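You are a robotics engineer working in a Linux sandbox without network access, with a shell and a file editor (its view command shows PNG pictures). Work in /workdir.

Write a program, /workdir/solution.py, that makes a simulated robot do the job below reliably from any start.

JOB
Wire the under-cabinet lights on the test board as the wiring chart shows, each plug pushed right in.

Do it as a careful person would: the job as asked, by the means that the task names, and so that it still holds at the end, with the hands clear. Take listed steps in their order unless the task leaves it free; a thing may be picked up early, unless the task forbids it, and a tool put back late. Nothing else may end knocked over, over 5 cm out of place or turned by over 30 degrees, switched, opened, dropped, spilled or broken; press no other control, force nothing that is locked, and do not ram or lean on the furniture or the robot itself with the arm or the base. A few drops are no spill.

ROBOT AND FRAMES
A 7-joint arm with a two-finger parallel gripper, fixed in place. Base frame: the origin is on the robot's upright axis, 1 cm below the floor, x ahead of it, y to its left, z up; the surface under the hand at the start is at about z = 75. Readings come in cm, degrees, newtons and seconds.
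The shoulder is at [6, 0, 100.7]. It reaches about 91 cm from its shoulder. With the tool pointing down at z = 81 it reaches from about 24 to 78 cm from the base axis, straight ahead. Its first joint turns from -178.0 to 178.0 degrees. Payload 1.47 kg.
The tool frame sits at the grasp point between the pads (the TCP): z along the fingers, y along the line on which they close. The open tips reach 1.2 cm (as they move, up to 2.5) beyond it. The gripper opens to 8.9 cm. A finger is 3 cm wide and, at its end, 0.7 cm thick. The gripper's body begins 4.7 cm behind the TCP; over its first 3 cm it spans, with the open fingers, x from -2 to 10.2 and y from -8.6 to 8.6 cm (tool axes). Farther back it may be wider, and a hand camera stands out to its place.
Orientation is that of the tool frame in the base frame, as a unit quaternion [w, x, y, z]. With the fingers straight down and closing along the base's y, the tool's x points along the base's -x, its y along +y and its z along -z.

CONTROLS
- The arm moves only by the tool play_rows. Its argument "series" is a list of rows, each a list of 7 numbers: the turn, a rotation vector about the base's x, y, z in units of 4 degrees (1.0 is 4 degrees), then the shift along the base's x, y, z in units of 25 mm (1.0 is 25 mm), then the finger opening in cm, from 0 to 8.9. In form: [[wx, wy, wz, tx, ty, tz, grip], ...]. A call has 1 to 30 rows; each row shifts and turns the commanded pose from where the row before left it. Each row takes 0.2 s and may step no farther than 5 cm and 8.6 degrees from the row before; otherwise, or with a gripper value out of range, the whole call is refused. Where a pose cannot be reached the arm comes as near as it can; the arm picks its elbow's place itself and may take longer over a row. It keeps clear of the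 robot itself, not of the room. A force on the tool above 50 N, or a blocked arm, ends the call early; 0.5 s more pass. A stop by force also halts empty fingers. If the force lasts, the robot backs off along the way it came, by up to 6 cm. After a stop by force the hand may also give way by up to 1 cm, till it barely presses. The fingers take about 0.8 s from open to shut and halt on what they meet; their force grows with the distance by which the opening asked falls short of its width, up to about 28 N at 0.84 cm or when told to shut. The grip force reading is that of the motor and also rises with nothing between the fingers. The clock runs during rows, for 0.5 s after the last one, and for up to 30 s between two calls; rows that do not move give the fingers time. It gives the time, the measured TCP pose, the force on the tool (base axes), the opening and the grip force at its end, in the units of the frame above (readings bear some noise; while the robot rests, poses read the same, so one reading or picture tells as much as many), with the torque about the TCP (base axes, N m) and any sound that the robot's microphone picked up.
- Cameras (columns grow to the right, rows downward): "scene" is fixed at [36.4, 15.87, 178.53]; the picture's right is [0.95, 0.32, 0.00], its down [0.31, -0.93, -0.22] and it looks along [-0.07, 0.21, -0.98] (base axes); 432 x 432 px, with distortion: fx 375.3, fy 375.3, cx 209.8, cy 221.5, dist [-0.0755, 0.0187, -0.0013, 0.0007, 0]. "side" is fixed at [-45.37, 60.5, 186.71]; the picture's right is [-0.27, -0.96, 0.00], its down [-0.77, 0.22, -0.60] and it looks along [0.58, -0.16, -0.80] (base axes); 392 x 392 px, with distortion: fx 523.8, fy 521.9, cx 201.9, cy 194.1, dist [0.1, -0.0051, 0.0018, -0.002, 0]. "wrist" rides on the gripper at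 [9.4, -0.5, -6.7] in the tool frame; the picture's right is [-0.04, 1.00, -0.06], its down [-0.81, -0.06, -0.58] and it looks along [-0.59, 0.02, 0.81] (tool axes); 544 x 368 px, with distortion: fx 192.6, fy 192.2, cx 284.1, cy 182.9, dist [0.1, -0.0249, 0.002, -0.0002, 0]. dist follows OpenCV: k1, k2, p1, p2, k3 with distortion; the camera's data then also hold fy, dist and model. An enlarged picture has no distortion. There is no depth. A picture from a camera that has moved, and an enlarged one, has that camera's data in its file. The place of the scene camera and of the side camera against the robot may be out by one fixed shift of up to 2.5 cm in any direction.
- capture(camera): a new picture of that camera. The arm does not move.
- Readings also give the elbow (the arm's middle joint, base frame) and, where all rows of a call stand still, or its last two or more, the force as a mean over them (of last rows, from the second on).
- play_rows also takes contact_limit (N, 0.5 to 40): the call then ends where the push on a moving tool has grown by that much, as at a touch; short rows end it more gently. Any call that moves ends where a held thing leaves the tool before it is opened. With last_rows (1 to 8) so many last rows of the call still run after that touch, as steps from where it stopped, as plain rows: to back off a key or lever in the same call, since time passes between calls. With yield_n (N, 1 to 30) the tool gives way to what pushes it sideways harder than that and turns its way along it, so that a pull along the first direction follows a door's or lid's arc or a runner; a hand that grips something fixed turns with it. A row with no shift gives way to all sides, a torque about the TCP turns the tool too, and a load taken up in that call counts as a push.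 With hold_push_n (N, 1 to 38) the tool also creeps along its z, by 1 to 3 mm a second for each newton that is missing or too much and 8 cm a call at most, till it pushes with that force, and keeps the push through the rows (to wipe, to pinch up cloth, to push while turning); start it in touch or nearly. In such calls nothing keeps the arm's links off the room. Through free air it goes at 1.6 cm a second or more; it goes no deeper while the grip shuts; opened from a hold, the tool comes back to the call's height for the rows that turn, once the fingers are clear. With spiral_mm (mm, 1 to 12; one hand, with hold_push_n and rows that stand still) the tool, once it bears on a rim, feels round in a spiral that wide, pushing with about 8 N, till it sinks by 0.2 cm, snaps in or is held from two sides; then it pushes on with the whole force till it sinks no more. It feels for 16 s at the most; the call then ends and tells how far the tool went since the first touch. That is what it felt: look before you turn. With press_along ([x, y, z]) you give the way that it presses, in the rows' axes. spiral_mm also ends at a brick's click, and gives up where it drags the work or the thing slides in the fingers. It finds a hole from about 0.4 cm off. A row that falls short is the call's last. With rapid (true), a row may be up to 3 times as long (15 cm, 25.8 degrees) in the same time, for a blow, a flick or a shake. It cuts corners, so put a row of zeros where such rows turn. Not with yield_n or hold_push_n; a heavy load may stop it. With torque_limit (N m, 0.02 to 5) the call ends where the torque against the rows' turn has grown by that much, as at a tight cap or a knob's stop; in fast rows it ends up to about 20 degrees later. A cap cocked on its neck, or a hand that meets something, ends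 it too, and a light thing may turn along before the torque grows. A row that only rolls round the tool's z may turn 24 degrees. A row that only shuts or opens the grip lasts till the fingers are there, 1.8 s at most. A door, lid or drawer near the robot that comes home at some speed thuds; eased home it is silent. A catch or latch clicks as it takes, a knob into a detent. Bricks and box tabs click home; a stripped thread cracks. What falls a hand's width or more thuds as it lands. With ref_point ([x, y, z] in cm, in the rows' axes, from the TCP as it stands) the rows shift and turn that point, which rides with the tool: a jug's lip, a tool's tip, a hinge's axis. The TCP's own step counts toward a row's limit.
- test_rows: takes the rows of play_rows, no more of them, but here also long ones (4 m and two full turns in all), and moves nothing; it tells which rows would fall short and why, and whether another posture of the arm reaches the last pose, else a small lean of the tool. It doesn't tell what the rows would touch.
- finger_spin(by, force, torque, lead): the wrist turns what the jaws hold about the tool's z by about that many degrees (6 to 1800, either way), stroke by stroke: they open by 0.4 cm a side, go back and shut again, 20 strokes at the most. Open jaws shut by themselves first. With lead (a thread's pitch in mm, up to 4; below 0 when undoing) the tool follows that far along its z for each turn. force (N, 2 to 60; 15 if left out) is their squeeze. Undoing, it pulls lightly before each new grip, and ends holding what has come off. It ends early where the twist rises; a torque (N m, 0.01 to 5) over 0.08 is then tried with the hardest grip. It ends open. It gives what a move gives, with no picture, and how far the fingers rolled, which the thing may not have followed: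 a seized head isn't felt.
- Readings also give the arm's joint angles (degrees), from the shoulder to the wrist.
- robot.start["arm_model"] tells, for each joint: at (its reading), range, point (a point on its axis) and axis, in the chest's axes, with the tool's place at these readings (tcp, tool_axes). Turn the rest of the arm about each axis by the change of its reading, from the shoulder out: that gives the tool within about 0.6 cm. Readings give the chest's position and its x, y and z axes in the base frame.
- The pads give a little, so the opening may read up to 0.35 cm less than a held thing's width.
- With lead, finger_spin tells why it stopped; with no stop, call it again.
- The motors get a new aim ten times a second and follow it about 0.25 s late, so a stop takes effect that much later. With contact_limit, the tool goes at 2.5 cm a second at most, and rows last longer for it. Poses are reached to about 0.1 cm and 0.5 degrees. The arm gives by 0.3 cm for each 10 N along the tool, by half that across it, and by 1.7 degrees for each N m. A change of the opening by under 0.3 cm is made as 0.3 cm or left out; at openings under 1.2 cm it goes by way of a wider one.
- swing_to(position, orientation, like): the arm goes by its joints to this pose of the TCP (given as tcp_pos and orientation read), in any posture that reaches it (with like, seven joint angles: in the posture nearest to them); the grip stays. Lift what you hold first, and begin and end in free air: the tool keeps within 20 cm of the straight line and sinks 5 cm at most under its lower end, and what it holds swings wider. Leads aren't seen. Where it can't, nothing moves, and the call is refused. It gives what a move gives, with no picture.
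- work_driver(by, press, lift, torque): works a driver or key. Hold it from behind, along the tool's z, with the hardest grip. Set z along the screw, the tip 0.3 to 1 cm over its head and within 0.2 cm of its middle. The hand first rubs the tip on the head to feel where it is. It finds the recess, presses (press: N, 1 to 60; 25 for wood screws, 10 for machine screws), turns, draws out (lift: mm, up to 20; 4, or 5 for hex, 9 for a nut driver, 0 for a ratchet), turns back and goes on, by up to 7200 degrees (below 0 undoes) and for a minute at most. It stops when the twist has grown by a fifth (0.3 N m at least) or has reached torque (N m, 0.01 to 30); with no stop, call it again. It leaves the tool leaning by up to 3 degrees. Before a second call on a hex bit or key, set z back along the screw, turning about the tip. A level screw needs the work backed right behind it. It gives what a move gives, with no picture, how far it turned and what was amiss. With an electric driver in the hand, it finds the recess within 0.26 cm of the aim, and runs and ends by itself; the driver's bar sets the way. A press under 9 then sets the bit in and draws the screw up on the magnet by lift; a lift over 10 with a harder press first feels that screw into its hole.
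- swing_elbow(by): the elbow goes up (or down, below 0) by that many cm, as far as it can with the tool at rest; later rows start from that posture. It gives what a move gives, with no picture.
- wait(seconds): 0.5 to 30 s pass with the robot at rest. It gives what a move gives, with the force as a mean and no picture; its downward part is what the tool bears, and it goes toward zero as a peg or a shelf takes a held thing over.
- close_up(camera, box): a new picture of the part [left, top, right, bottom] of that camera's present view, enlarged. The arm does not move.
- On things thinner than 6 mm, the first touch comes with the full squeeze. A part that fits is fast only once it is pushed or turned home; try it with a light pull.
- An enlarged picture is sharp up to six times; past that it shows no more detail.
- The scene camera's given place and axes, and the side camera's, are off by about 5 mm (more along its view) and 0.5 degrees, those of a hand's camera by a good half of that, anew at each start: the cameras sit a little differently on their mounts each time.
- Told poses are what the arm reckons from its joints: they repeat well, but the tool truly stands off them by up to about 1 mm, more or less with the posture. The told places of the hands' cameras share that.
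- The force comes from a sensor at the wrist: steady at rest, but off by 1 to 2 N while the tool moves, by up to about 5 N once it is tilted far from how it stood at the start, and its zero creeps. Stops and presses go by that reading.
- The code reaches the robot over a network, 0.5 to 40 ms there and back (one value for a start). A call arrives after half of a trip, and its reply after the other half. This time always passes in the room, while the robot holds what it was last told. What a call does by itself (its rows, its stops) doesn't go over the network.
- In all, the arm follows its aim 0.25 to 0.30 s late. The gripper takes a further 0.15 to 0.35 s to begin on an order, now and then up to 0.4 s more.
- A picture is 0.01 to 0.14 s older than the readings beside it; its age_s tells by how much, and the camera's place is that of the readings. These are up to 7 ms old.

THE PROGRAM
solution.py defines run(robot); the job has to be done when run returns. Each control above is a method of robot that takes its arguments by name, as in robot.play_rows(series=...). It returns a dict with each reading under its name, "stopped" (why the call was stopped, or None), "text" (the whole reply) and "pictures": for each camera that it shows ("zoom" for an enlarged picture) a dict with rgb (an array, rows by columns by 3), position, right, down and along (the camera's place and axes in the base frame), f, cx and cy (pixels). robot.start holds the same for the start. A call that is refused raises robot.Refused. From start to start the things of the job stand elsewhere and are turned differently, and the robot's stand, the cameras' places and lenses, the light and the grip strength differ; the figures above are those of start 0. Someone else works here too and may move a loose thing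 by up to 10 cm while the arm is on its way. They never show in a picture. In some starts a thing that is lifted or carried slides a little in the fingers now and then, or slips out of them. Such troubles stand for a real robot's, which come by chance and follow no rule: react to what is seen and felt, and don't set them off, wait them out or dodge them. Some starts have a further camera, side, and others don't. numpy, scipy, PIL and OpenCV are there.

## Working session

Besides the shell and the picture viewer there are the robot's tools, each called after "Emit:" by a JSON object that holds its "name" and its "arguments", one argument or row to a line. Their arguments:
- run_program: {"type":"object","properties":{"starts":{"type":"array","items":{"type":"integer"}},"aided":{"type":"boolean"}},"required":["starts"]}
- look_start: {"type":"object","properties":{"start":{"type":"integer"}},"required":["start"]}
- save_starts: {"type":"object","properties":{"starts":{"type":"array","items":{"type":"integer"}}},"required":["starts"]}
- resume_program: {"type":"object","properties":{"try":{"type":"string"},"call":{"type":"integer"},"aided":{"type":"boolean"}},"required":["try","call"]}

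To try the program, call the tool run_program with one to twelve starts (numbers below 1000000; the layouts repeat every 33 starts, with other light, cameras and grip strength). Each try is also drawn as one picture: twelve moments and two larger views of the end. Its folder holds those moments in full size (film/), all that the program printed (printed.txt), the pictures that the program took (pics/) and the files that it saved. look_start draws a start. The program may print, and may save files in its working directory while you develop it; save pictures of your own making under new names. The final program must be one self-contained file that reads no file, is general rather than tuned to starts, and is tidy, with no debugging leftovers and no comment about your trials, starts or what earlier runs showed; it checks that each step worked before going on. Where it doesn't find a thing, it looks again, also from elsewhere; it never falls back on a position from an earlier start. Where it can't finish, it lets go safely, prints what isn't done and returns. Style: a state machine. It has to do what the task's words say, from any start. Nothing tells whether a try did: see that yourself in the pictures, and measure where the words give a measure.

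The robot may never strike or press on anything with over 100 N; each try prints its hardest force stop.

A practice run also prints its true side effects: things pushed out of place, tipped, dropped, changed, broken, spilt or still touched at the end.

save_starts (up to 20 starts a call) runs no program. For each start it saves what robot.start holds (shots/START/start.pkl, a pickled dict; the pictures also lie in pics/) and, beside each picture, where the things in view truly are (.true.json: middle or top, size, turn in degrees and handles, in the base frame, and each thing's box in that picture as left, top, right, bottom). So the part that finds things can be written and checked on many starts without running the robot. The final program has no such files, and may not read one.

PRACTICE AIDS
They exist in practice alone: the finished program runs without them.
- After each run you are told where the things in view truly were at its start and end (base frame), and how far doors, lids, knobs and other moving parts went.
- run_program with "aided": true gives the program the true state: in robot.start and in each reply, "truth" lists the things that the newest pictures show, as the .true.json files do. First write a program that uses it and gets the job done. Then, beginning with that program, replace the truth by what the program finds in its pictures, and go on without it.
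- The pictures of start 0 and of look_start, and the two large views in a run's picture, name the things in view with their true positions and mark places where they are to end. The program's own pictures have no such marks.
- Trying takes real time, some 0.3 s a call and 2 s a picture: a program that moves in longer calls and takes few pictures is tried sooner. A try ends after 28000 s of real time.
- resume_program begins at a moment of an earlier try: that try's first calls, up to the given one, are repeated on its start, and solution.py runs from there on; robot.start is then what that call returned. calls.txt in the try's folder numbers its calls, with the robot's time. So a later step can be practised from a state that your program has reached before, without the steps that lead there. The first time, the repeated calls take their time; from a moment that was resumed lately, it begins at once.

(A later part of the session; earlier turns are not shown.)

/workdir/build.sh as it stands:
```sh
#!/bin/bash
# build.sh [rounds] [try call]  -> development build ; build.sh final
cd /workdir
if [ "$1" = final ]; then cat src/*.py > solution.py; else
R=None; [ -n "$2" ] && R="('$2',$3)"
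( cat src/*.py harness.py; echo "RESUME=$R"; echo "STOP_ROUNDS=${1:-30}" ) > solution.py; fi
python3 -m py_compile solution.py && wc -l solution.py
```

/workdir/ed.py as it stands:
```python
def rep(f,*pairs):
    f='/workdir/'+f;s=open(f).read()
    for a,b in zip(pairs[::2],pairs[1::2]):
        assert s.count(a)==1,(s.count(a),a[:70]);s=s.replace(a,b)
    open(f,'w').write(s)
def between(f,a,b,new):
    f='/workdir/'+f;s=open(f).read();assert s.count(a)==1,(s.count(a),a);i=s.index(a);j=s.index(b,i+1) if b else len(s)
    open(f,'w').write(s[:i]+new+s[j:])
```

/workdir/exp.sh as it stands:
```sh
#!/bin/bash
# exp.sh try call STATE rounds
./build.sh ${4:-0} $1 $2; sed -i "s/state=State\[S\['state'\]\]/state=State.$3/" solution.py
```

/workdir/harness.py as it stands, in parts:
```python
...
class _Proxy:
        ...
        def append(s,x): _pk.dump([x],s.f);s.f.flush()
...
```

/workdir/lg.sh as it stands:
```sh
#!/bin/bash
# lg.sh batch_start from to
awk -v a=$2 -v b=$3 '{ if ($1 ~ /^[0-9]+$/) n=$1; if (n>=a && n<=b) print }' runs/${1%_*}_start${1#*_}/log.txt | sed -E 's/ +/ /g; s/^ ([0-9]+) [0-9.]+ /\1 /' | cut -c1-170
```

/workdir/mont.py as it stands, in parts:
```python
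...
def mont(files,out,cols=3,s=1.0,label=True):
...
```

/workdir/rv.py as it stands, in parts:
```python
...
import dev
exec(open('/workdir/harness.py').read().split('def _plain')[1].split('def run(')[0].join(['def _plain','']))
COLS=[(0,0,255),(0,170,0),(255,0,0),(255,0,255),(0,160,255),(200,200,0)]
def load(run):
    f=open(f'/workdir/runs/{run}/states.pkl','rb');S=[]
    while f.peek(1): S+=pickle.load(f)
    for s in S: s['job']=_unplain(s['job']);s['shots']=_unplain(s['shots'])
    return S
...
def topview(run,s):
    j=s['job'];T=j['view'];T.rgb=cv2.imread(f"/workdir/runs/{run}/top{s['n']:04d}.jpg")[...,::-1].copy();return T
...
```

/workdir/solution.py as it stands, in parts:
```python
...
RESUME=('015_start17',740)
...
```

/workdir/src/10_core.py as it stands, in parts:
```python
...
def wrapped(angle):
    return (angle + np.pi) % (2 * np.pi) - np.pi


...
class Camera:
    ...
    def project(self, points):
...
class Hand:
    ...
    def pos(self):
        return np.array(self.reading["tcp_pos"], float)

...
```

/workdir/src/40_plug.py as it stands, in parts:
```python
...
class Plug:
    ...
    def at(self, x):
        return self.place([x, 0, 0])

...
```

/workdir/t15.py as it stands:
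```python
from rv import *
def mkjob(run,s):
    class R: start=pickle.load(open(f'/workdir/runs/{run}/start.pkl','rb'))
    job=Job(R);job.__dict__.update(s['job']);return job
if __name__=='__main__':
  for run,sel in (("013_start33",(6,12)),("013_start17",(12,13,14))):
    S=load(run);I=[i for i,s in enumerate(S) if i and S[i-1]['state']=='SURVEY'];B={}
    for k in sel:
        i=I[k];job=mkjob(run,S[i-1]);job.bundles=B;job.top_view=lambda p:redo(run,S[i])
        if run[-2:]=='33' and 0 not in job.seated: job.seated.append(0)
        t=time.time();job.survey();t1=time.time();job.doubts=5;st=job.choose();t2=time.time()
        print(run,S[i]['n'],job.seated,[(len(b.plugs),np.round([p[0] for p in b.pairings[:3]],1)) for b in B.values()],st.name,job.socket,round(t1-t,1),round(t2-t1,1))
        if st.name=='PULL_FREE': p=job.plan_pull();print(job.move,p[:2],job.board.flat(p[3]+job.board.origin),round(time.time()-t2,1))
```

Emit:
{"name": "resume_program", "arguments": {
  "try": "015_start14",
  "call": 361
}}

```text
start 14: the program crashed; ended at 376 s after 0 calls; force stops 0; side effects: w black lead1 is still touched; picture: runs/016_start14/film.png
truly, at the start (base frame, cm): black lead middle [8.0, 49.6, 73.5]; black lead plug middle [14.2, 60.9, 73.8], turned -39.0 degrees; black lead plug middle [15.7, 52.6, 73.8], turned -17.0 degrees; black lead middle [15.8, 37.2, 73.6]; black lead plug middle [22.5, 49.5, 73.8], turned -40.0 degrees; black lead plug middle [26.2, 36.7, 73.8], turned -48.0 degrees; white lead middle [22.8, 34.9, 73.5]; white lead plug middle [32.0, 41.7, 73.8], turned -72.0 degrees; white lead plug middle [34.2, 34.8, 73.8], turned -72.0 degrees; white lead middle [27.3, 19.9, 73.5]; white lead plug middle [35.5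, 27.6, 73.8], turned -47.0 degrees; white lead plug middle [38.6, 18.1, 73.8], turned -84.0 degrees; white lead middle [44.0, 11.1, 73.5]; white lead plug middle [45.0, 21.3, 73.8], turned -5.0 degrees; white lead plug middle [52.3, 19.1, 73.8], turned -52.0 degrees; white lead middle [40.7, 0.7, 73.4]
truly, at the end (base frame, cm): black lead middle [8.0, 49.6, 73.5]; black lead plug middle [14.2, 60.9, 73.8], turned -39.0 degrees; black lead plug middle [15.7, 52.6, 73.8], turned -17.0 degrees; black lead middle [37.7, 40.2, 80.0]; black lead plug middle [31.6, 51.9, 76.2], turned -45.0 degrees; black lead plug middle [42.6, 40.4, 76.3], turned -41.0 degrees; white lead middle [34.1, 34.0, 74.8]; white lead plug middle [37.1, 46.2, 76.2], turned -46.0 degrees; white lead plug middle [46.7, 36.0, 76.2], turned -46.0 degrees; white lead middle [36.4, 28.3, 74.1]; white lead plug middle [48.8, 33.9, 76.2], turned -46.0 degrees; white lead plug middle [40.5, 17.2, 73.8], turned -133.0 degrees; white lead middle [49.5, 15.2, 74.1]; white lead plug middle [44.3, 24.2, 73.8], turned 19.0 degrees; white lead plug middle [56.5, 26.0, 76.2], turned -46.0 degrees; white lead middle [40.7, 0.7, 73.4]
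Traceback (most recent call last):
  File "solution.py", line 1671, in run
    S=_pk.load(open(f'/workdir/runs/{RESUME[0]}/states.pkl','rb'));S=[s for s in S if s['n']==RESUME[1]][0]
                                                                     ~~~~~~~~~~~~~~~~~~~~~~~~~~~~~~~~~~~^^^
IndexError: list index out of range
```

```bash
cd /workdir; ./lg.sh 016_14 0 9999 | cut -c1-85;  ./exp.sh 015_start17 740 WITHDRAW
```

```text
1716 solution.py
```

Emit:
{"name": "resume_program", "arguments": {
  "try": "015_start17",
  "call": 740
}}

```text
start 17: the program crashed; ended at 797 s after 0 calls; force stops 0; side effects: w white lead2 is still touched; w white lead4 is still touched; picture: runs/017_start17/film.png
truly, at the start (base frame, cm): black lead middle [18.0, 61.5, 73.5]; black lead plug middle [26.3, 64.7, 73.8], turned -59.0 degrees; black lead plug middle [27.7, 66.6, 73.8], turned -81.0 degrees; black lead middle [22.4, 44.6, 73.7]; black lead plug middle [27.7, 56.8, 73.8], turned -32.0 degrees; black lead plug middle [30.6, 47.0, 73.9], turned -66.0 degrees; white lead middle [32.0, 44.9, 73.6]; white lead plug middle [41.8, 51.2, 73.8], turned -76.0 degrees; white lead plug middle [43.5, 44.2, 73.8], turned -77.0 degrees; white lead middle [44.8, 25.6, 73.4]; white lead plug middle [53.6, 34.4, 73.8], turned -60.0 degrees; white lead plug middle [52.5, 28.3, 73.8], turned -35.0 degrees; white lead middle [47.5, 21.6, 73.6]; white lead plug middle [55.1, 33.0, 73.8], turned -48.0 degrees; white lead plug middle [57.2, 21.7, 73.8], turned -36.0 degrees; white lead middle [58.3, -1.8, 73.4]
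truly, at the end (base frame, cm): black lead middle [29.9, 57.2, 74.6]; black lead plug middle [36.5, 62.9, 76.3], turned -51.0 degrees; black lead plug middle [40.5, 58.0, 76.2], turned -52.0 degrees; black lead middle [42.0, 41.0, 76.6]; black lead plug middle [43.2, 54.6, 76.3], turned -51.0 degrees; black lead plug middle [52.9, 42.4, 76.3], turned -52.0 degrees; white lead middle [47.7, 34.2, 78.1]; white lead plug middle [48.1, 48.4, 76.2], turned -50.0 degrees; white lead plug middle [56.8, 37.3, 76.3], turned -47.0 degrees; white lead middle [51.2, 24.0, 74.1]; white lead plug middle [50.5, 31.2, 73.8], turned -30.0 degrees; white lead plug middle [58.8, 35.0, 76.3], turned -51.0 degrees; white lead middle [51.8, 28.5, 78.4]; white lead plug middle [54.9, 39.9, 76.3], turned -51.0 degrees; white lead plug middle [65.5, 26.5, 76.2], turned -51.0 degrees; white lead middle [60.8, 17.6, 77.0]
Traceback (most recent call last):
  File "solution.py", line 1671, in run
    S=_pk.load(open(f'/workdir/runs/{RESUME[0]}/states.pkl','rb'));S=[s for s in S if s['n']==RESUME[1]][0]
                                                                     ~~~~~~~~~~~~~~~~~~~~~~~~~~~~~~~~~~~^^^
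IndexError: list index out of range
```

```bash
cd /workdir; ./lg.sh 017_17 0 9999 | cut -c1-85
```

```text
(no output)
```

```bash
cd /workdir && python3 - <<'E'
from ed import *
rep('harness.py',"""        S=_pk.load(open(f'/workdir/runs/{RESUME[0]}/states.pkl','rb'));S=[s for s in S if s['n']==RESUME[1]][0]
""","""        f=open(f'/workdir/runs/{RESUME[0]}/states.pkl','rb')
        while True:
            S=_pk.load(f)[0]
            if S['n']==RESUME[1]: break
""")
E
./exp.sh 015_start14 361 WITHDRAW
```

```text
1719 solution.py
```

Emit:
{"name": "resume_program", "arguments": {
  "try": "015_start14",
  "call": 361
}}

```text
start 14: the program ran to its end; ended at 406 s after 15 calls; force stops 0; side effects: none; picture: runs/018_start14/film.png
truly, at the start (base frame, cm): black lead middle [8.0, 49.6, 73.5]; black lead plug middle [14.2, 60.9, 73.8], turned -39.0 degrees; black lead plug middle [15.7, 52.6, 73.8], turned -17.0 degrees; black lead middle [15.8, 37.2, 73.6]; black lead plug middle [22.5, 49.5, 73.8], turned -40.0 degrees; black lead plug middle [26.2, 36.7, 73.8], turned -48.0 degrees; white lead middle [22.8, 34.9, 73.5]; white lead plug middle [32.0, 41.7, 73.8], turned -72.0 degrees; white lead plug middle [34.2, 34.8, 73.8], turned -72.0 degrees; white lead middle [27.3, 19.9, 73.5]; white lead plug middle [35.5, 27.6, 73.8], turned -47.0 degrees; white lead plug middle [38.6, 18.1, 73.8], turned -84.0 degrees; white lead middle [44.0, 11.1, 73.5]; white lead plug middle [45.0, 21.3, 73.8], turned -5.0 degrees; white lead plug middle [52.3, 19.1, 73.8], turned -52.0 degrees; white lead middle [40.7, 0.7, 73.4]
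truly, at the end (base frame, cm): black lead middle [8.0, 49.6, 73.5]; black lead plug middle [14.2, 60.9, 73.8], turned -39.0 degrees; black lead plug middle [15.7, 52.6, 73.8], turned -17.0 degrees; black lead middle [33.9, 37.5, 78.6]; black lead plug middle [31.6, 51.8, 76.3], turned -42.0 degrees; black lead plug middle [42.5, 40.4, 76.3], turned -44.0 degrees; white lead middle [34.1, 34.0, 74.8]; white lead plug middle [37.1, 46.2, 76.2], turned -46.0 degrees; white lead plug middle [46.7, 36.0, 76.2], turned -46.0 degrees; white lead middle [36.4, 28.3, 74.1]; white lead plug middle [48.8, 33.9, 76.2], turned -46.0 degrees; white lead plug middle [40.5, 17.2, 73.8], turned -133.0 degrees; white lead middle [49.5, 15.2, 74.1]; white lead plug middle [44.3, 24.2, 73.8], turned 19.0 degrees; white lead plug middle [56.5, 26.0, 76.2], turned -46.0 degrees; white lead middle [40.7, 0.7, 73.4]
```

```bash
cd /workdir; ./lg.sh 018_14 0 9999 | cut -c1-75;  ./exp.sh 015_start17 740 WITHDRAW
```

```text
361 WITHDRAW socket 6 t 375.9
362 [13.26 -2.95 8.91] F [-2.8 -3.3 -4.5] g 1.79 1.1 stopped in row 2: the 
363 [13.19 -8.03 9.96] F [-3.5 1.9 -5.2] g 1.79 1.5 stopped in row 8: the f
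364 [13.09 -7.92 9.92] F [ 0.1 -0.4 -0.8] g 7.04 0.1
365 [13.6 -9.06 10.24] F [-1.4 2.5 -5.6] g 7.01 0.0
366 [13.7 -9.73 10.86] F [-2.4 3.3 -5.1] g 7.01 0.1 stopped in row 3: the f
367 [13.72 -9.78 11.1 ] F [-3.3 5.3 -7.4] g 7.01 0.0 stopped in row 2: the 
368 [13.51 -8.71 10.12] F [-1.1 0.3 -1.6] g 7.04 0.2
369 [13.49 -8.71 10.11] F [-0.7 0.3 -1.4] g 7.04 0.0
370 [13.41 -8.92 10.14] F [-5.3 4. -4. ] g 7.04 0.0 stopped in row 7: the f
371 [13.27 -9.15 10.71] F [-9.9 10.8 -9.3] g 6.96 0.0 stopped in row 2: the
372 [13.18 -9.28 11.24] F [-13.7 17.8 -16.1] g 6.91 0.0 stopped in row 2: t
373 [13.51 -8.9 9.66] F [-2.6 1.5 -2.4] g 7.04 0.0
374 [13.5 -8.88 9.69] F [-2.7 1.5 -2.4] g 7.04 0.2
375 [13.5 -8.88 9.75] F [-0.7 -0. -1.3] g 7.04 0.1
376 [ 13.15 -17.09 23.82] F [-0.9 0.3 -1.4] g 7.04 0.0
1719 solution.py
```

Emit:
{"name": "resume_program", "arguments": {
  "try": "015_start17",
  "call": 740
}}

```text
start 17: the program ran to its end; ended at 810 s after 5 calls; force stops 0; side effects: none; picture: runs/019_start17/film.png
truly, at the start (base frame, cm): black lead middle [18.0, 61.5, 73.5]; black lead plug middle [26.3, 64.7, 73.8], turned -59.0 degrees; black lead plug middle [27.7, 66.6, 73.8], turned -81.0 degrees; black lead middle [22.4, 44.6, 73.7]; black lead plug middle [27.7, 56.8, 73.8], turned -32.0 degrees; black lead plug middle [30.6, 47.0, 73.9], turned -66.0 degrees; white lead middle [32.0, 44.9, 73.6]; white lead plug middle [41.8, 51.2, 73.8], turned -76.0 degrees; white lead plug middle [43.5, 44.2, 73.8], turned -77.0 degrees; white lead middle [44.8, 25.6, 73.4]; white lead plug middle [53.6, 34.4, 73.8], turned -60.0 degrees; white lead plug middle [52.5, 28.3, 73.8], turned -35.0 degrees; white lead middle [47.5, 21.6, 73.6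]; white lead plug middle [55.1, 33.0, 73.8], turned -48.0 degrees; white lead plug middle [57.2, 21.7, 73.8], turned -36.0 degrees; white lead middle [58.3, -1.8, 73.4]
truly, at the end (base frame, cm): black lead middle [29.9, 57.2, 74.6]; black lead plug middle [36.5, 62.9, 76.3], turned -51.0 degrees; black lead plug middle [40.5, 58.0, 76.2], turned -52.0 degrees; black lead middle [41.3, 41.4, 74.6]; black lead plug middle [43.2, 54.6, 76.3], turned -51.0 degrees; black lead plug middle [52.9, 42.4, 76.3], turned -52.0 degrees; white lead middle [45.3, 35.4, 74.9]; white lead plug middle [48.1, 48.4, 76.3], turned -50.0 degrees; white lead plug middle [56.8, 37.4, 76.3], turned -48.0 degrees; white lead middle [51.3, 24.2, 74.1]; white lead plug middle [50.4, 31.8, 73.8], turned -28.0 degrees; white lead plug middle [58.8, 35.0, 76.3], turned -51.0 degrees; white lead middle [51.4, 28.8, 75.1]; white lead plug middle [54.9, 39.9, 76.3], turned -51.0 degrees; white lead plug middle [65.4, 26.6, 76.3], turned -54.0 degrees; white lead middle [60.9, 17.5, 74.8]
```

```bash
cd /workdir; ./lg.sh 019_17 0 9999 | cut -c1-75
```

```text
740 WITHDRAW socket 10 t 796.5
741 [ 18.49 -13.3 10.95] F [-0.1 1.2 -0.2] g 1.79 0.4 stopped in row 4: the
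742 [18.52 -9.08 9.9 ] F [ 0.1 -0.2 0.7] g 1.77 0.0
743 [18.5 -9.08 9.95] F [-0. 0.1 0.7] g 6.97 0.0
744 [18.4 -8.95 10.04] F [0.2 0.1 0.2] g 6.97 0.0
745 [ 18.52 -16.98 23.81] F [ 0.8 -0.6 0.5] g 6.97 0.1
```

```bash
cd /workdir && cat > ev.py <<'E'
from t15 import *
def surveys(runs):
    for run in runs:
        S=load(run)
        for i,s in enumerate(S):
            if i and S[i-1]['state']=='SURVEY' and s['job']['view'] is not None and s['job']['view'].pos[2]>115: yield run,S,i
def truths(s):
    P={}
    for T in s['truth']:
        for t in T:
            if 'plug' in t['name']: P[tuple(t['centre'])]=t
    out=[]
    for t in P.values():
        if all(np.linalg.norm(np.subtract(t['centre'],o['centre']))>0.3 for o in out): out.append(t)
    return out
def runs(pat): return [d.split('/')[-2] for p in pat.split(',') for d in sorted(glob.glob(f'/workdir/runs/{p}*/states.pkl'))]
if __name__=='__main__':
    ims=[];seen=[];n=0
    for run,S,i in surveys(runs(sys.argv[1])):
        s=S[i];j=s['job'];b=j['board']
        for t in truths(s):
            c=np.array(t['centre']);B=j['bundles'][t['name'][:5]]
            if np.linalg.norm(b.sockets-b.inward*1.2-c,axis=1).min()<1: continue
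            n+=1
            p=min(B.plugs,key=lambda p:np.linalg.norm((p.at(-1.215)-c)[:2]),default=None)
            if p is None: continue
            d=np.linalg.norm((p.at(-1.215)-c)[:2]);a=abs(np.degrees(wrapped(p.yaw-np.radians(t['yaw']+90))))
            if (d>0.8 or a>20) and not any(r==run and np.linalg.norm(q-c)<0.5 for r,q in seen):
                seen.append((run,c));T=topview(run,s);im=bgr(T)
                for q in B.plugs: cv2.arrowedLine(im,*map(tuple,np.int32(T.project([q.at(-2.5),q.at(0)]))),(255,128,0),1)
                x,y=np.int32(T.project(c));im=cv2.resize(cv2.getRectSubPix(im,(150,150),(int(x),int(y))),None,fx=1.6,fy=1.6)
                cv2.putText(im,f"{run[:4]}{run[9:]} {s['n']} {d:.1f} {a:.0f}",(2,14),0,0.5,(0,0,255),1);ims.append(im)
    print(n,len(ims));mont(ims[:21],'v/b.png',7,1)
E
python3 ev.py 014,015
```

```text
672 4
```

View /workdir/v/b.png

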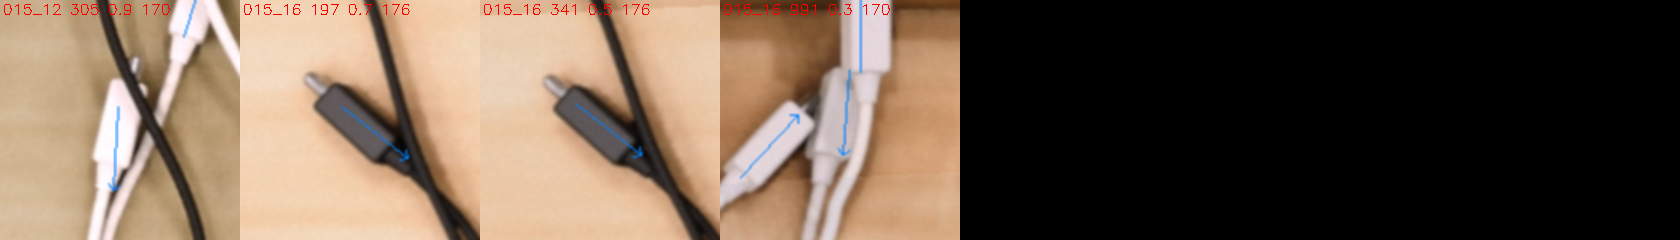

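```bash
cd /workdir && ls && wc -l src/*.py && cat src/10_core.py src/20_board.py
```

```text
__pycache__
base.py
board.py
boards.pkl
build.sh
dev.py
e2.py
e3.py
e4.py
e5.py
ed.py
ev.py
exp.sh
fits.pkl
harness.py
ins.py
lg.sh
mk.sh
mont.py
pics
runs
rv.py
seq.py
shots
sock.py
sock0.pkl
sock10.pkl
sock13.pkl
sock21.pkl
sock38.pkl
solution.py
src
start0
t1.py
t10.py
t11.py
t12.py
t13.py
t14.py
t15.py
t16.py
t17.py
t18.py
t2.py
t3.py
t4.py
t5.py
t6.py
t7.py
t8.py
t9.py
tv.py
v
  275 src/10_core.py
  178 src/20_board.py
   65 src/25_chart.py
   79 src/30_view.py
  162 src/40_plug.py
  194 src/50_trace.py
  121 src/60_plan.py
  559 src/70_job.py
 1633 total
import enum
import functools
import heapq
import itertools

import cv2
import numpy as np
from scipy import ndimage as ndi
from scipy.optimize import least_squares, linear_sum_assignment
from scipy.sparse.csgraph import dijkstra
from scipy.spatial import cKDTree
from scipy.spatial.transform import Rotation

UP = np.array([0.0, 0.0, 1.0])
SHOULDER = np.array([6.0, 0.0, 100.7])
NOMINAL_TABLE_Z = 74.5
TIP_REACH = 2.5
FINGER_HALF_WIDTH = 1.5
FINGER_THICKNESS = 0.7


def unit(v):
    return v / np.linalg.norm(v, axis=-1, keepdims=True)


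def turn(axis, degrees):
    return Rotation.from_rotvec(unit(np.asarray(axis, float)) * np.radians(degrees)).as_matrix()


def sample(image, px, outside=None):
    """Bilinear samples of an image at a 2-D array of (column, row) places."""
    px = np.asarray(px, np.float32)
    mode = cv2.BORDER_REPLICATE if outside is None else cv2.BORDER_CONSTANT
    return cv2.remap(image, px[..., 0], px[..., 1], cv2.INTER_LINEAR, borderMode=mode, borderValue=outside or 0)


def shifted(image, dx, dy):
    """The image as seen from (dx, dy) further on."""
    return cv2.warpAffine(image, np.array([[1, 0, -dx], [0, 1, -dy]], float), image.shape[1::-1],
                          borderMode=cv2.BORDER_REPLICATE)


def run_along(line):
    """The distance along a polyline to each of its points."""
    return np.append(0, np.cumsum(np.linalg.norm(np.diff(line, axis=0), axis=1)))


def points_at(line, distances):
    return np.column_stack([np.interp(distances, run_along(line), column) for column in np.transpose(line)])


def evenly(line, spacing):
    length = run_along(line)[-1]
    return points_at(line, np.linspace(0, length, int(length / spacing) + 2))


def wrapped(angle):
    return (angle + np.pi) % (2 * np.pi) - np.pi


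def bearing(v):
    return np.arctan2(v[..., 1], v[..., 0])


def disc(radius):
    size = 2 * int(round(radius)) + 1
    return cv2.getStructuringElement(cv2.MORPH_ELLIPSE, (size, size))


class Camera:
    """A picture with the pose and the lens of the camera that took it."""

    def __init__(self, picture):
        self.rgb = np.asarray(picture["rgb"])
        self.size = np.array(self.rgb.shape[1::-1])
        self.pos = np.array(picture["position"], float)
        left, _, right = np.linalg.svd(np.array([picture["right"], picture["down"], picture["along"]], float))
        self.axes = left @ right
        self.focal = np.array([picture["f"], picture.get("fy", picture["f"])], float)
        self.centre = np.array([picture["cx"], picture["cy"]], float)
        self.dist = np.array(picture.get("dist", np.zeros(5)), float)

    def placed(self, pos, axes):
        other = object.__new__(Camera)
        other.__dict__.update(self.__dict__, pos=pos, axes=axes)
        return other

    def project(self, points):
        q = (np.asarray(points, float) - self.pos) @ self.axes.T
        xy = q[..., :2] / np.maximum(q[..., 2:], 1e-3)
        if self.dist.any():
            k1, k2, p1, p2, k3 = self.dist
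            x, y = xy[..., 0], xy[..., 1]
            r2 = np.minimum(x * x + y * y, 3.0)
            gain = 1 + k1 * r2 + k2 * r2 ** 2 + k3 * r2 ** 3
            xy = np.stack([x * gain + 2 * p1 * x * y + p2 * (r2 + 2 * x * x),
                           y * gain + p1 * (r2 + 2 * y * y) + 2 * p2 * x * y], -1)
        return xy * self.focal + self.centre

    def ray(self, px):
        """Viewing directions of pixels of an enlarged (undistorted) picture."""
        xy = (np.asarray(px, float) - self.centre) / self.focal
        return unit(np.concatenate([xy, np.ones_like(xy[..., :1])], -1) @ self.axes)

    def on_plane(self, px, point, normal=UP):
        ray = self.ray(px)
        return self.pos + ray * (((point - self.pos) @ normal) / (ray @ normal))[..., None]

    def margin(self, px):
        """How far pixels lie inside the picture."""
        return np.minimum(px, self.size - 1 - px).min(-1)


def tool_axes(forward, pitch=0.0):
    """Fingers down with the camera's side toward `forward`, leaning that way by `pitch` degrees."""
    f = unit(np.array([forward[0], forward[1], 0.0]))
    c, s = np.cos(np.radians(pitch)), np.sin(np.radians(pitch))
    x, z = f * c + UP * s, f * s - UP * c
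    return np.column_stack([x, np.cross(z, x), z])


def tip_drop(axes):
    """How far the fingertips' lowest corner lies below the TCP."""
    return -TIP_REACH * axes[2, 2] + FINGER_HALF_WIDTH * abs(axes[2, 0])


class Hand:
    """The robot's controls, in terms of poses of the tool and of its camera."""

    def __init__(self, robot):
        self.robot = robot
        self.reading = robot.start
        self.grip = min(8.9, robot.start["finger_gap"])
        self.aim_pos, self.aim_axes = self.pos, self.axes
        self.lens = Camera(robot.start["pictures"]["wrist"])
        self.eye_pos = self.axes.T @ (self.lens.pos - self.pos)
        self.eye_axes = self.lens.axes @ self.axes
        model = robot.start["arm_model"]
        joints, tool_z = np.array(model["point"]), np.array(model["axis"][6])
        flange = np.array(model["tcp"]) - joints[5]
        self.hand_length = flange @ tool_z
        self.wrist_offset = np.linalg.norm(flange - tool_z * self.hand_length)
        self.arm_length = np.linalg.norm(joints[3] - joints[1]) + np.linalg.norm(joints[5] - joints[3])

    @property
    def pos(self):
        return np.array(self.reading["tcp_pos"], float)

    @property
    def axes(self):
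        w, x, y, z = self.reading["orientation"]
        return Rotation.from_quat([x, y, z, w]).as_matrix()

    @property
    def force(self):
        return np.array(self.reading["wrist_force"], float)

    @property
    def gap(self):
        return self.reading["finger_gap"]

    def stretch(self, pos, axes):
        """The wrist's distance from the shoulder at this pose, as a share of the arm's length."""
        q = pos - axes[:, 2] * self.hand_length - SHOULDER
        along = q @ axes[:, 2]
        across = np.linalg.norm(q - along * axes[:, 2]) - self.wrist_offset
        return np.hypot(along, across) / self.arm_length

    def reaches(self, pos, axes):
        return 0.2 < self.stretch(pos, axes) < 0.975

    def play(self, rows, **options):
        """Runs rows and keeps track of the commanded pose; False if something stopped them."""
        for i in range(0, len(rows), 30):
            self.reading = self.robot.play_rows(series=rows[i:i + 30], **options)
            if self.reading["stopped"] or "out of reach" in self.reading["text"]:
                self.aim_pos, self.aim_axes = self.pos, self.axes
                return False
            for row in np.array(rows[i:i + 30]):
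                self.aim_pos = self.aim_pos + row[3:6] * 2.5
                self.aim_axes = Rotation.from_rotvec(np.radians(row[:3] * 4)).as_matrix() @ self.aim_axes
            if np.linalg.norm(self.force) < 2.5 and np.any(np.array(rows)[:, :6]):
                share = 0.5 if np.linalg.norm(self.pos - self.aim_pos) < 0.2 else 1.0
                lag = Rotation.from_matrix(self.axes @ self.aim_axes.T).as_rotvec()
                self.aim_pos = self.aim_pos + share * (self.pos - self.aim_pos)
                self.aim_axes = Rotation.from_rotvec(share * lag).as_matrix() @ self.aim_axes
        return True

    def rows(self, poses, step):
        pos, axes, rows = self.aim_pos, self.aim_axes, []
        for next_pos, next_axes in poses:
            shift = next_pos - pos
            spin = np.degrees(Rotation.from_matrix(next_axes @ axes.T).as_rotvec())
            n = int(np.ceil(max(1, np.linalg.norm(shift) / step, np.linalg.norm(spin) / 8)))
            rows += [[*map(float, spin / n / 4), *map(float, shift / n / 2.5), float(self.grip)]] * n
            pos, axes = next_pos, next_axes
        return rows

    def still(self, count):
        return [[0.0] * 6 + [float(self.grip)]] * count

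    def move(self, pos, axes=None, step=4.0, rest=0, via=(), **options):
        """Goes in straight lines by way of the poses `via`; False if something stopped it."""
        goal = (pos, self.aim_axes if axes is None else axes)
        return self.play(self.rows([*via, goal], step) + self.still(rest), **options)

    def travel(self, pos, axes, **options):
        """A move that turns the tool the way round which keeps the last joint off its stop."""
        def twist(p, r):
            return wrapped(bearing(r[:, 0]) - bearing(p - SHOULDER)) + bearing(p - SHOULDER)

        half = np.degrees(twist(pos, axes) - twist(self.aim_pos, self.aim_axes)) / 2
        via = [((self.aim_pos + pos) / 2, turn(UP, half) @ self.aim_axes)] if abs(half) > 70 else []
        return self.move(pos, axes, via=via, **options)

    def viewpoint(self, eye, axes):
        """The tool's pose with the camera at `eye`, leaning away from the robot as far as the reach demands."""
        outward = unit((eye - SHOULDER) * [1, 1, 0])
        for lean in range(0, 45, 5):
            leaning = turn(np.cross(outward, UP), lean) @ axes
            if self.stretch(eye - leaning @ self.eye_pos, leaning) < 0.96:
                break
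        return eye - leaning @ self.eye_pos, leaning

    def raise_elbow(self):
        """Brings an elbow that has wandered to one side back over the arm; only in free air."""
        joints = list(self.reading["joint angles"])
        if abs(joints[2]) > 12:
            joints[0], joints[2], joints[4] = float(np.degrees(bearing(self.pos - SHOULDER))), 0, 0
            try:
                self.reading = self.robot.swing_to(position=self.reading["tcp_pos"], like=joints,
                                                   orientation=self.reading["orientation"])
            except self.robot.Refused:
                self.reading = self.robot.swing_elbow(by=30)
            self.aim_pos, self.aim_axes = self.pos, self.axes
            self.play(self.still(1))

        self.grip = opening
        self.play(self.still(2))

    def eye(self, pos=None, axes=None):
        """The wrist camera as it stands at a pose of the tool, or at the present one."""
        pos, axes = (self.pos, self.axes) if pos is None else (pos, axes)
        return self.lens.placed(pos + axes @ self.eye_pos, self.eye_axes @ axes.T)

    def close_up(self, targets, room):
        """An enlarged wrist picture of some points and `room` cm round them, with its pose as the robot tells it."""
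        points = np.reshape(targets, (-1, 1, 3)) + np.vstack([np.eye(3), -np.eye(3)]) @ self.eye().axes * room
        px = np.clip(self.eye().project(points.reshape(-1, 3)), 0, self.lens.size)
        half = self.lens.size / 2 * np.clip((np.ptp(px, axis=0) / self.lens.size).max(), 1 / 6, 0.8)
        return self.enlarge((px.min(0) + px.max(0)) / 2, half)

    def tiles(self, points, zoom):
        """Overlapping enlarged wrist pictures that together show these points."""
        px = self.eye().project(points)
        px = px[self.lens.margin(px) > 0]
        half = self.lens.size / 2 / np.clip(zoom, 1.25, 6)
        counts = np.ceil(np.ptp(px, axis=0) / (1.7 * half))
        pitch = np.ptp(px, axis=0) / counts
        cells = np.unique(np.minimum((px - px.min(0)) // pitch, counts - 1), axis=0)
        return [self.enlarge(px.min(0) + (cell + 0.5) * pitch, half) for cell in cells]

    def enlarge(self, middle, half):
        middle = np.clip(middle, half, self.lens.size - half)
        box = [int(round(x)) for x in (*(middle - half), *(middle + half))]
        return Camera(self.robot.close_up(camera="wrist", box=box)["pictures"]["zoom"])


def corrected(camera, mount):
    """The camera with the error of its mount (a shift and a turn in its own axes) taken out."""
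    return camera.placed(camera.pos + mount[:3] @ camera.axes,
                         Rotation.from_rotvec(mount[3:]).as_matrix().T @ camera.axes)


# ---------------------------------------------------------------------------------------------- the board

# The parts as seen from above: place along the board, then shapes painted in order as
# (round, distance behind the sockets' face, half width, half depth, brightness in blue).
PARTS = [
    (-22.3, [(False, 2.8, 5.7, 2.8, 0.05)]),
    (-10.2, [(False, 3.6, 4.4, 3.6, 1.0)]),
    (0.0, [(True, 3.9, 3.3, 3.3, 0.05), (True, 3.9, 2.6, 2.6, 1.0), (False, 3.9, 0.8, 0.8, 0.15)]),
    (14.1, [(False, 2.6, 8.0, 2.6, 0.7)]),
    (28.0, [(True, 3.9, 2.6, 2.6, 1.0), (False, 3.9, 0.8, 0.8, 0.15)]),
    (37.0, [(False, 7.6, 1.6, 7.6, 1.0), (False, 1.8, 0.9, 0.9, 0.15)]),
    (44.0, [(False, 12.2, 1.6, 12.2, 1.0), (False, 1.8, 0.9, 0.9, 0.15)]),
]
SOCKET_SPACING = np.array([-18.55, -12.0, -8.0, 0.0, 8.0, 11.0, 14.0, 17.0, 20.0, 28.0, 37.0, 44.0])
SOCKET_RADIUS = 0.29
SOCKET_HEIGHT = 3.0


def part_template(shapes, cell):
    _, depth, half_width, half_depth, _ = shapes[0]
    fine = 4
    counts = [(2 * int(round(half / cell)) + 1) * fine for half in (half_width + 1.3, half_depth + 1.0)]
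    u, v = np.meshgrid(*[(np.arange(n) - (n - 1) / 2) * cell / fine for n in counts])
    image = np.full(u.shape, 0.3, np.float32)
    for is_round, middle, a, b, level in shapes:
        dv = v + depth - middle
        image[np.hypot(u, dv) < a if is_round else (abs(u) < a) & (abs(dv) < b)] = level
    image = cv2.resize(image, None, fx=1 / fine, fy=1 / fine, interpolation=cv2.INTER_AREA)
    return cv2.GaussianBlur(image, (0, 0), 0.6), depth


def find_board(camera):
    """The rough place of the black puck's socket and the direction of the row of parts, or None."""
    cell, height = 0.5, NOMINAL_TABLE_Z + 4.0
    blue = cv2.GaussianBlur(camera.rgb[..., 2].astype(np.float32), (0, 0), 0.8)
    x, y = np.meshgrid(*[np.arange(-120, 120, cell)] * 2)
    plan = sample(blue, camera.project(np.dstack([x, y, np.full(x.shape, height)])), outside=100)
    plan += np.random.default_rng(0).normal(0, 3, plan.shape).astype(np.float32)
    grid = np.dstack(np.meshgrid(np.arange(-90, 90, cell), np.arange(25, 120, cell)))
    templates = [(place, *part_template(shapes, cell)) for place, shapes in PARTS]
    best_score, best_hits = 0, None
    for yaw in np.radians(np.arange(-180, 180, 2.0)):
        frame = np.array([[np.sin(yaw), -np.cos(yaw)], [np.cos(yaw), np.sin(yaw)]])
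        image = sample(plan, (grid @ frame + 120) / cell)
        maps = []
        for place, template, depth in templates:
            h, w = np.array(template.shape) // 2
            match = cv2.copyMakeBorder(cv2.matchTemplate(image, template, cv2.TM_CCOEFF_NORMED),
                                       h, h, w, w, cv2.BORDER_CONSTANT)
            maps.append(shifted(match, place / cell, depth / cell))
        total = sum(np.maximum(cv2.dilate(m, np.ones((3, 7))), 0.3) for m in maps)
        if total.max() > best_score:
            i, j = np.unravel_index(total.argmax(), total.shape)
            near = np.s_[max(i - 2, 0):i + 3, max(j - 4, 0):j + 5]
            best_score = total.max()
            best_hits = np.array([[place, *((grid[near].reshape(-1, 2)[m[near].argmax()] + [place, 0]) @ frame),
                                   m[near].max()] for (place, _), m in zip(PARTS, maps)])
    hits = best_hits[best_hits[:, 3] > 0.6]
    if len(hits) < 4 or best_score < 4.2:
        return None
    along, origin = np.polyfit(hits[:, 0], hits[:, 1:3], 1)
    return np.append(origin, NOMINAL_TABLE_Z + SOCKET_HEIGHT), unit(np.append(along, 0))


def find_holes(camera, origin, along):
    """Round dark holes in the upright plane through the sockets: (pixel, rough place) of each."""
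    cell, normal = 0.025, np.cross(UP, along)
    middle = camera.on_plane(camera.size / 2, origin, normal)
    corner = origin + along * ((middle - origin) @ along - 14) - UP * 6
    frame = np.array([along, UP]) * cell
    px = camera.project(corner + np.dstack(np.meshgrid(np.arange(1120), np.arange(480))) @ frame)
    face = sample(np.log(cv2.GaussianBlur(camera.rgb.astype(np.float32).mean(2), (0, 0), 0.7) + 15), px)
    rim, core = cv2.dilate(face, disc(4)), cv2.dilate(face, disc(5))
    contrast = np.min([shifted(rim, 13 * np.cos(a), 13 * np.sin(a)) for a in np.arange(12) * np.pi / 6], 0) - core
    blobs, count = ndi.label((contrast > 0.12) & (camera.margin(px) > 14))
    angles, radii = np.arange(48) * np.pi / 24, np.arange(4, 19, 0.25)
    spokes = np.column_stack([np.cos(angles), np.sin(angles)])
    shape = np.column_stack([np.ones(48), spokes, np.cos(2 * angles), np.sin(2 * angles)])
    holes = []
    for row, column in ndi.center_of_mass(contrast, blobs, range(1, count + 1)):
        centre = np.array([column, row])
        for _ in range(2):
            profiles = sample(face, centre + spokes[:, None] * radii[:, None])
            edge = radii[ndi.gaussian_filter1d(profiles, 2, axis=1, order=1).argmax(1)]
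            fit = np.linalg.lstsq(shape, edge, rcond=None)[0]
            centre = centre + fit[1:3]
        scale = SOCKET_RADIUS / (fit[0] * cell)
        if np.std(edge - shape @ fit) < 0.5 and np.hypot(*fit[3:]) < 1.0 and 0.72 < scale < 1.4:
            point = corner + centre @ frame
            holes.append((camera.project(point), camera.pos + (point - camera.pos) * scale))
    return holes


class Board:
    """The row of sockets, fitted together with the error of the wrist camera's mount."""

    def __init__(self, origin, along):
        self.origin, self.along = origin, along
        self.sockets = origin + SOCKET_SPACING[:, None] * along
        self.mount = np.zeros(6)
        self.sightings, self.misses = [], []
        self.first_guess = np.append(origin, np.arctan2(along[1], along[0]))

    @property
    def inward(self):
        return np.cross(UP, self.along)

    def point(self, u, v, z):
        """The point u along the board and v toward it from the black puck's socket, at height z."""
        return np.append((self.origin + u * self.along + v * self.inward)[:2], z)

    def flat(self, points):
        return (np.asarray(points) - self.origin) @ np.column_stack([self.along, self.inward])

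    def add_views(self, cameras):
        """Takes in pictures from one place; tells how many sockets they showed."""
        holes = [(camera, px, place) for camera in cameras
                 for px, place in find_holes(corrected(camera, self.mount), self.origin, self.along)]
        if not holes:
            return 0
        eye = corrected(cameras[0], self.mount).pos
        places = np.array([place for _, _, place in holes])
        rays = unit(places - eye)
        slack = 1.5 if self.sightings else 5.0
        best_score, best = 0, []
        for shift in (places[:, None] - self.sockets).reshape(-1, 3):
            if np.linalg.norm(shift) < slack + 1.5:
                offsets = self.sockets + shift - places[:, None]
                miss = np.hypot(np.linalg.norm(np.cross(offsets, rays[:, None]), axis=2) / 0.6,
                                np.linalg.norm(offsets, axis=2) / 3.0)
                score = np.maximum(1 - miss.min(1) ** 2, 0).sum() - 0.1 * np.linalg.norm(shift)
                if score > best_score:
                    best_score = score
                    best = [(camera, px, np.linalg.norm(place - eye), row.argmin())
                            for (camera, px, place), row in zip(holes, miss) if row.min() < 1]
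        if len({s[3] for s in best}) < (1 if self.sightings else 3):
            return 0
        self.sightings += best
        self.fit()
        return len(best)

    def fit(self):
        axes = np.array([s[0].axes for s in self.sightings])
        eyes = np.array([s[0].pos for s in self.sightings])
        rays = np.array([s[0].axes @ s[0].ray(s[1]) for s in self.sightings])
        ranges = np.array([s[2] for s in self.sightings])
        index = np.array([s[3] for s in self.sightings])

        def unpack(x):
            along = np.array([np.cos(x[3]), np.sin(x[3]), 0])
            return along, x[:3] + (1 + x[4]) * SOCKET_SPACING[:, None] * along + x[12:].reshape(-1, 3)

        def misses(x):
            lines = unpack(x)[1][index] - eyes - x[6:9] @ axes
            turned = np.einsum("ni,nij->nj", Rotation.from_rotvec(x[9:12]).apply(rays), axes)
            return np.cross(lines, turned), np.linalg.norm(lines, axis=1) / ranges - 1 - x[5]

        def residuals(x):
            sideways, in_depth = misses(x)
            return np.concatenate([sideways.ravel() / 0.03, in_depth / 0.1, (x[:4] - self.first_guess) / [4, 4, 2, 0.03],
                                   x[4:6] / [0.02, 0.05], x[6:9] / 0.3, x[9:12] / 0.006, x[12:] / np.tile([0.2, 0.3, 0.06], 12)])

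        start = np.concatenate([self.origin, [np.arctan2(self.along[1], self.along[0]), 0, 0], self.mount, np.zeros(36)])
        x = least_squares(residuals, start, x_scale="jac").x
        x = least_squares(residuals, x, loss="soft_l1", f_scale=2.0, x_scale="jac").x
        self.origin, self.mount = x[:3], x[6:12]
        self.along, self.sockets = unpack(x)
        self.misses = np.linalg.norm(misses(x)[0], axis=1)

    def unsure(self):
        """The sockets that have not yet been seen well from two sides."""
        rays = [[] for _ in self.sockets]
        for (camera, px, _, index), miss in zip(self.sightings, self.misses):
            if miss < 0.15:
                rays[index].append(camera.ray(px))
        return [i for i, r in enumerate(rays) if not r or (np.array(r) @ np.array(r).T).min() > np.cos(np.radians(25))]
```

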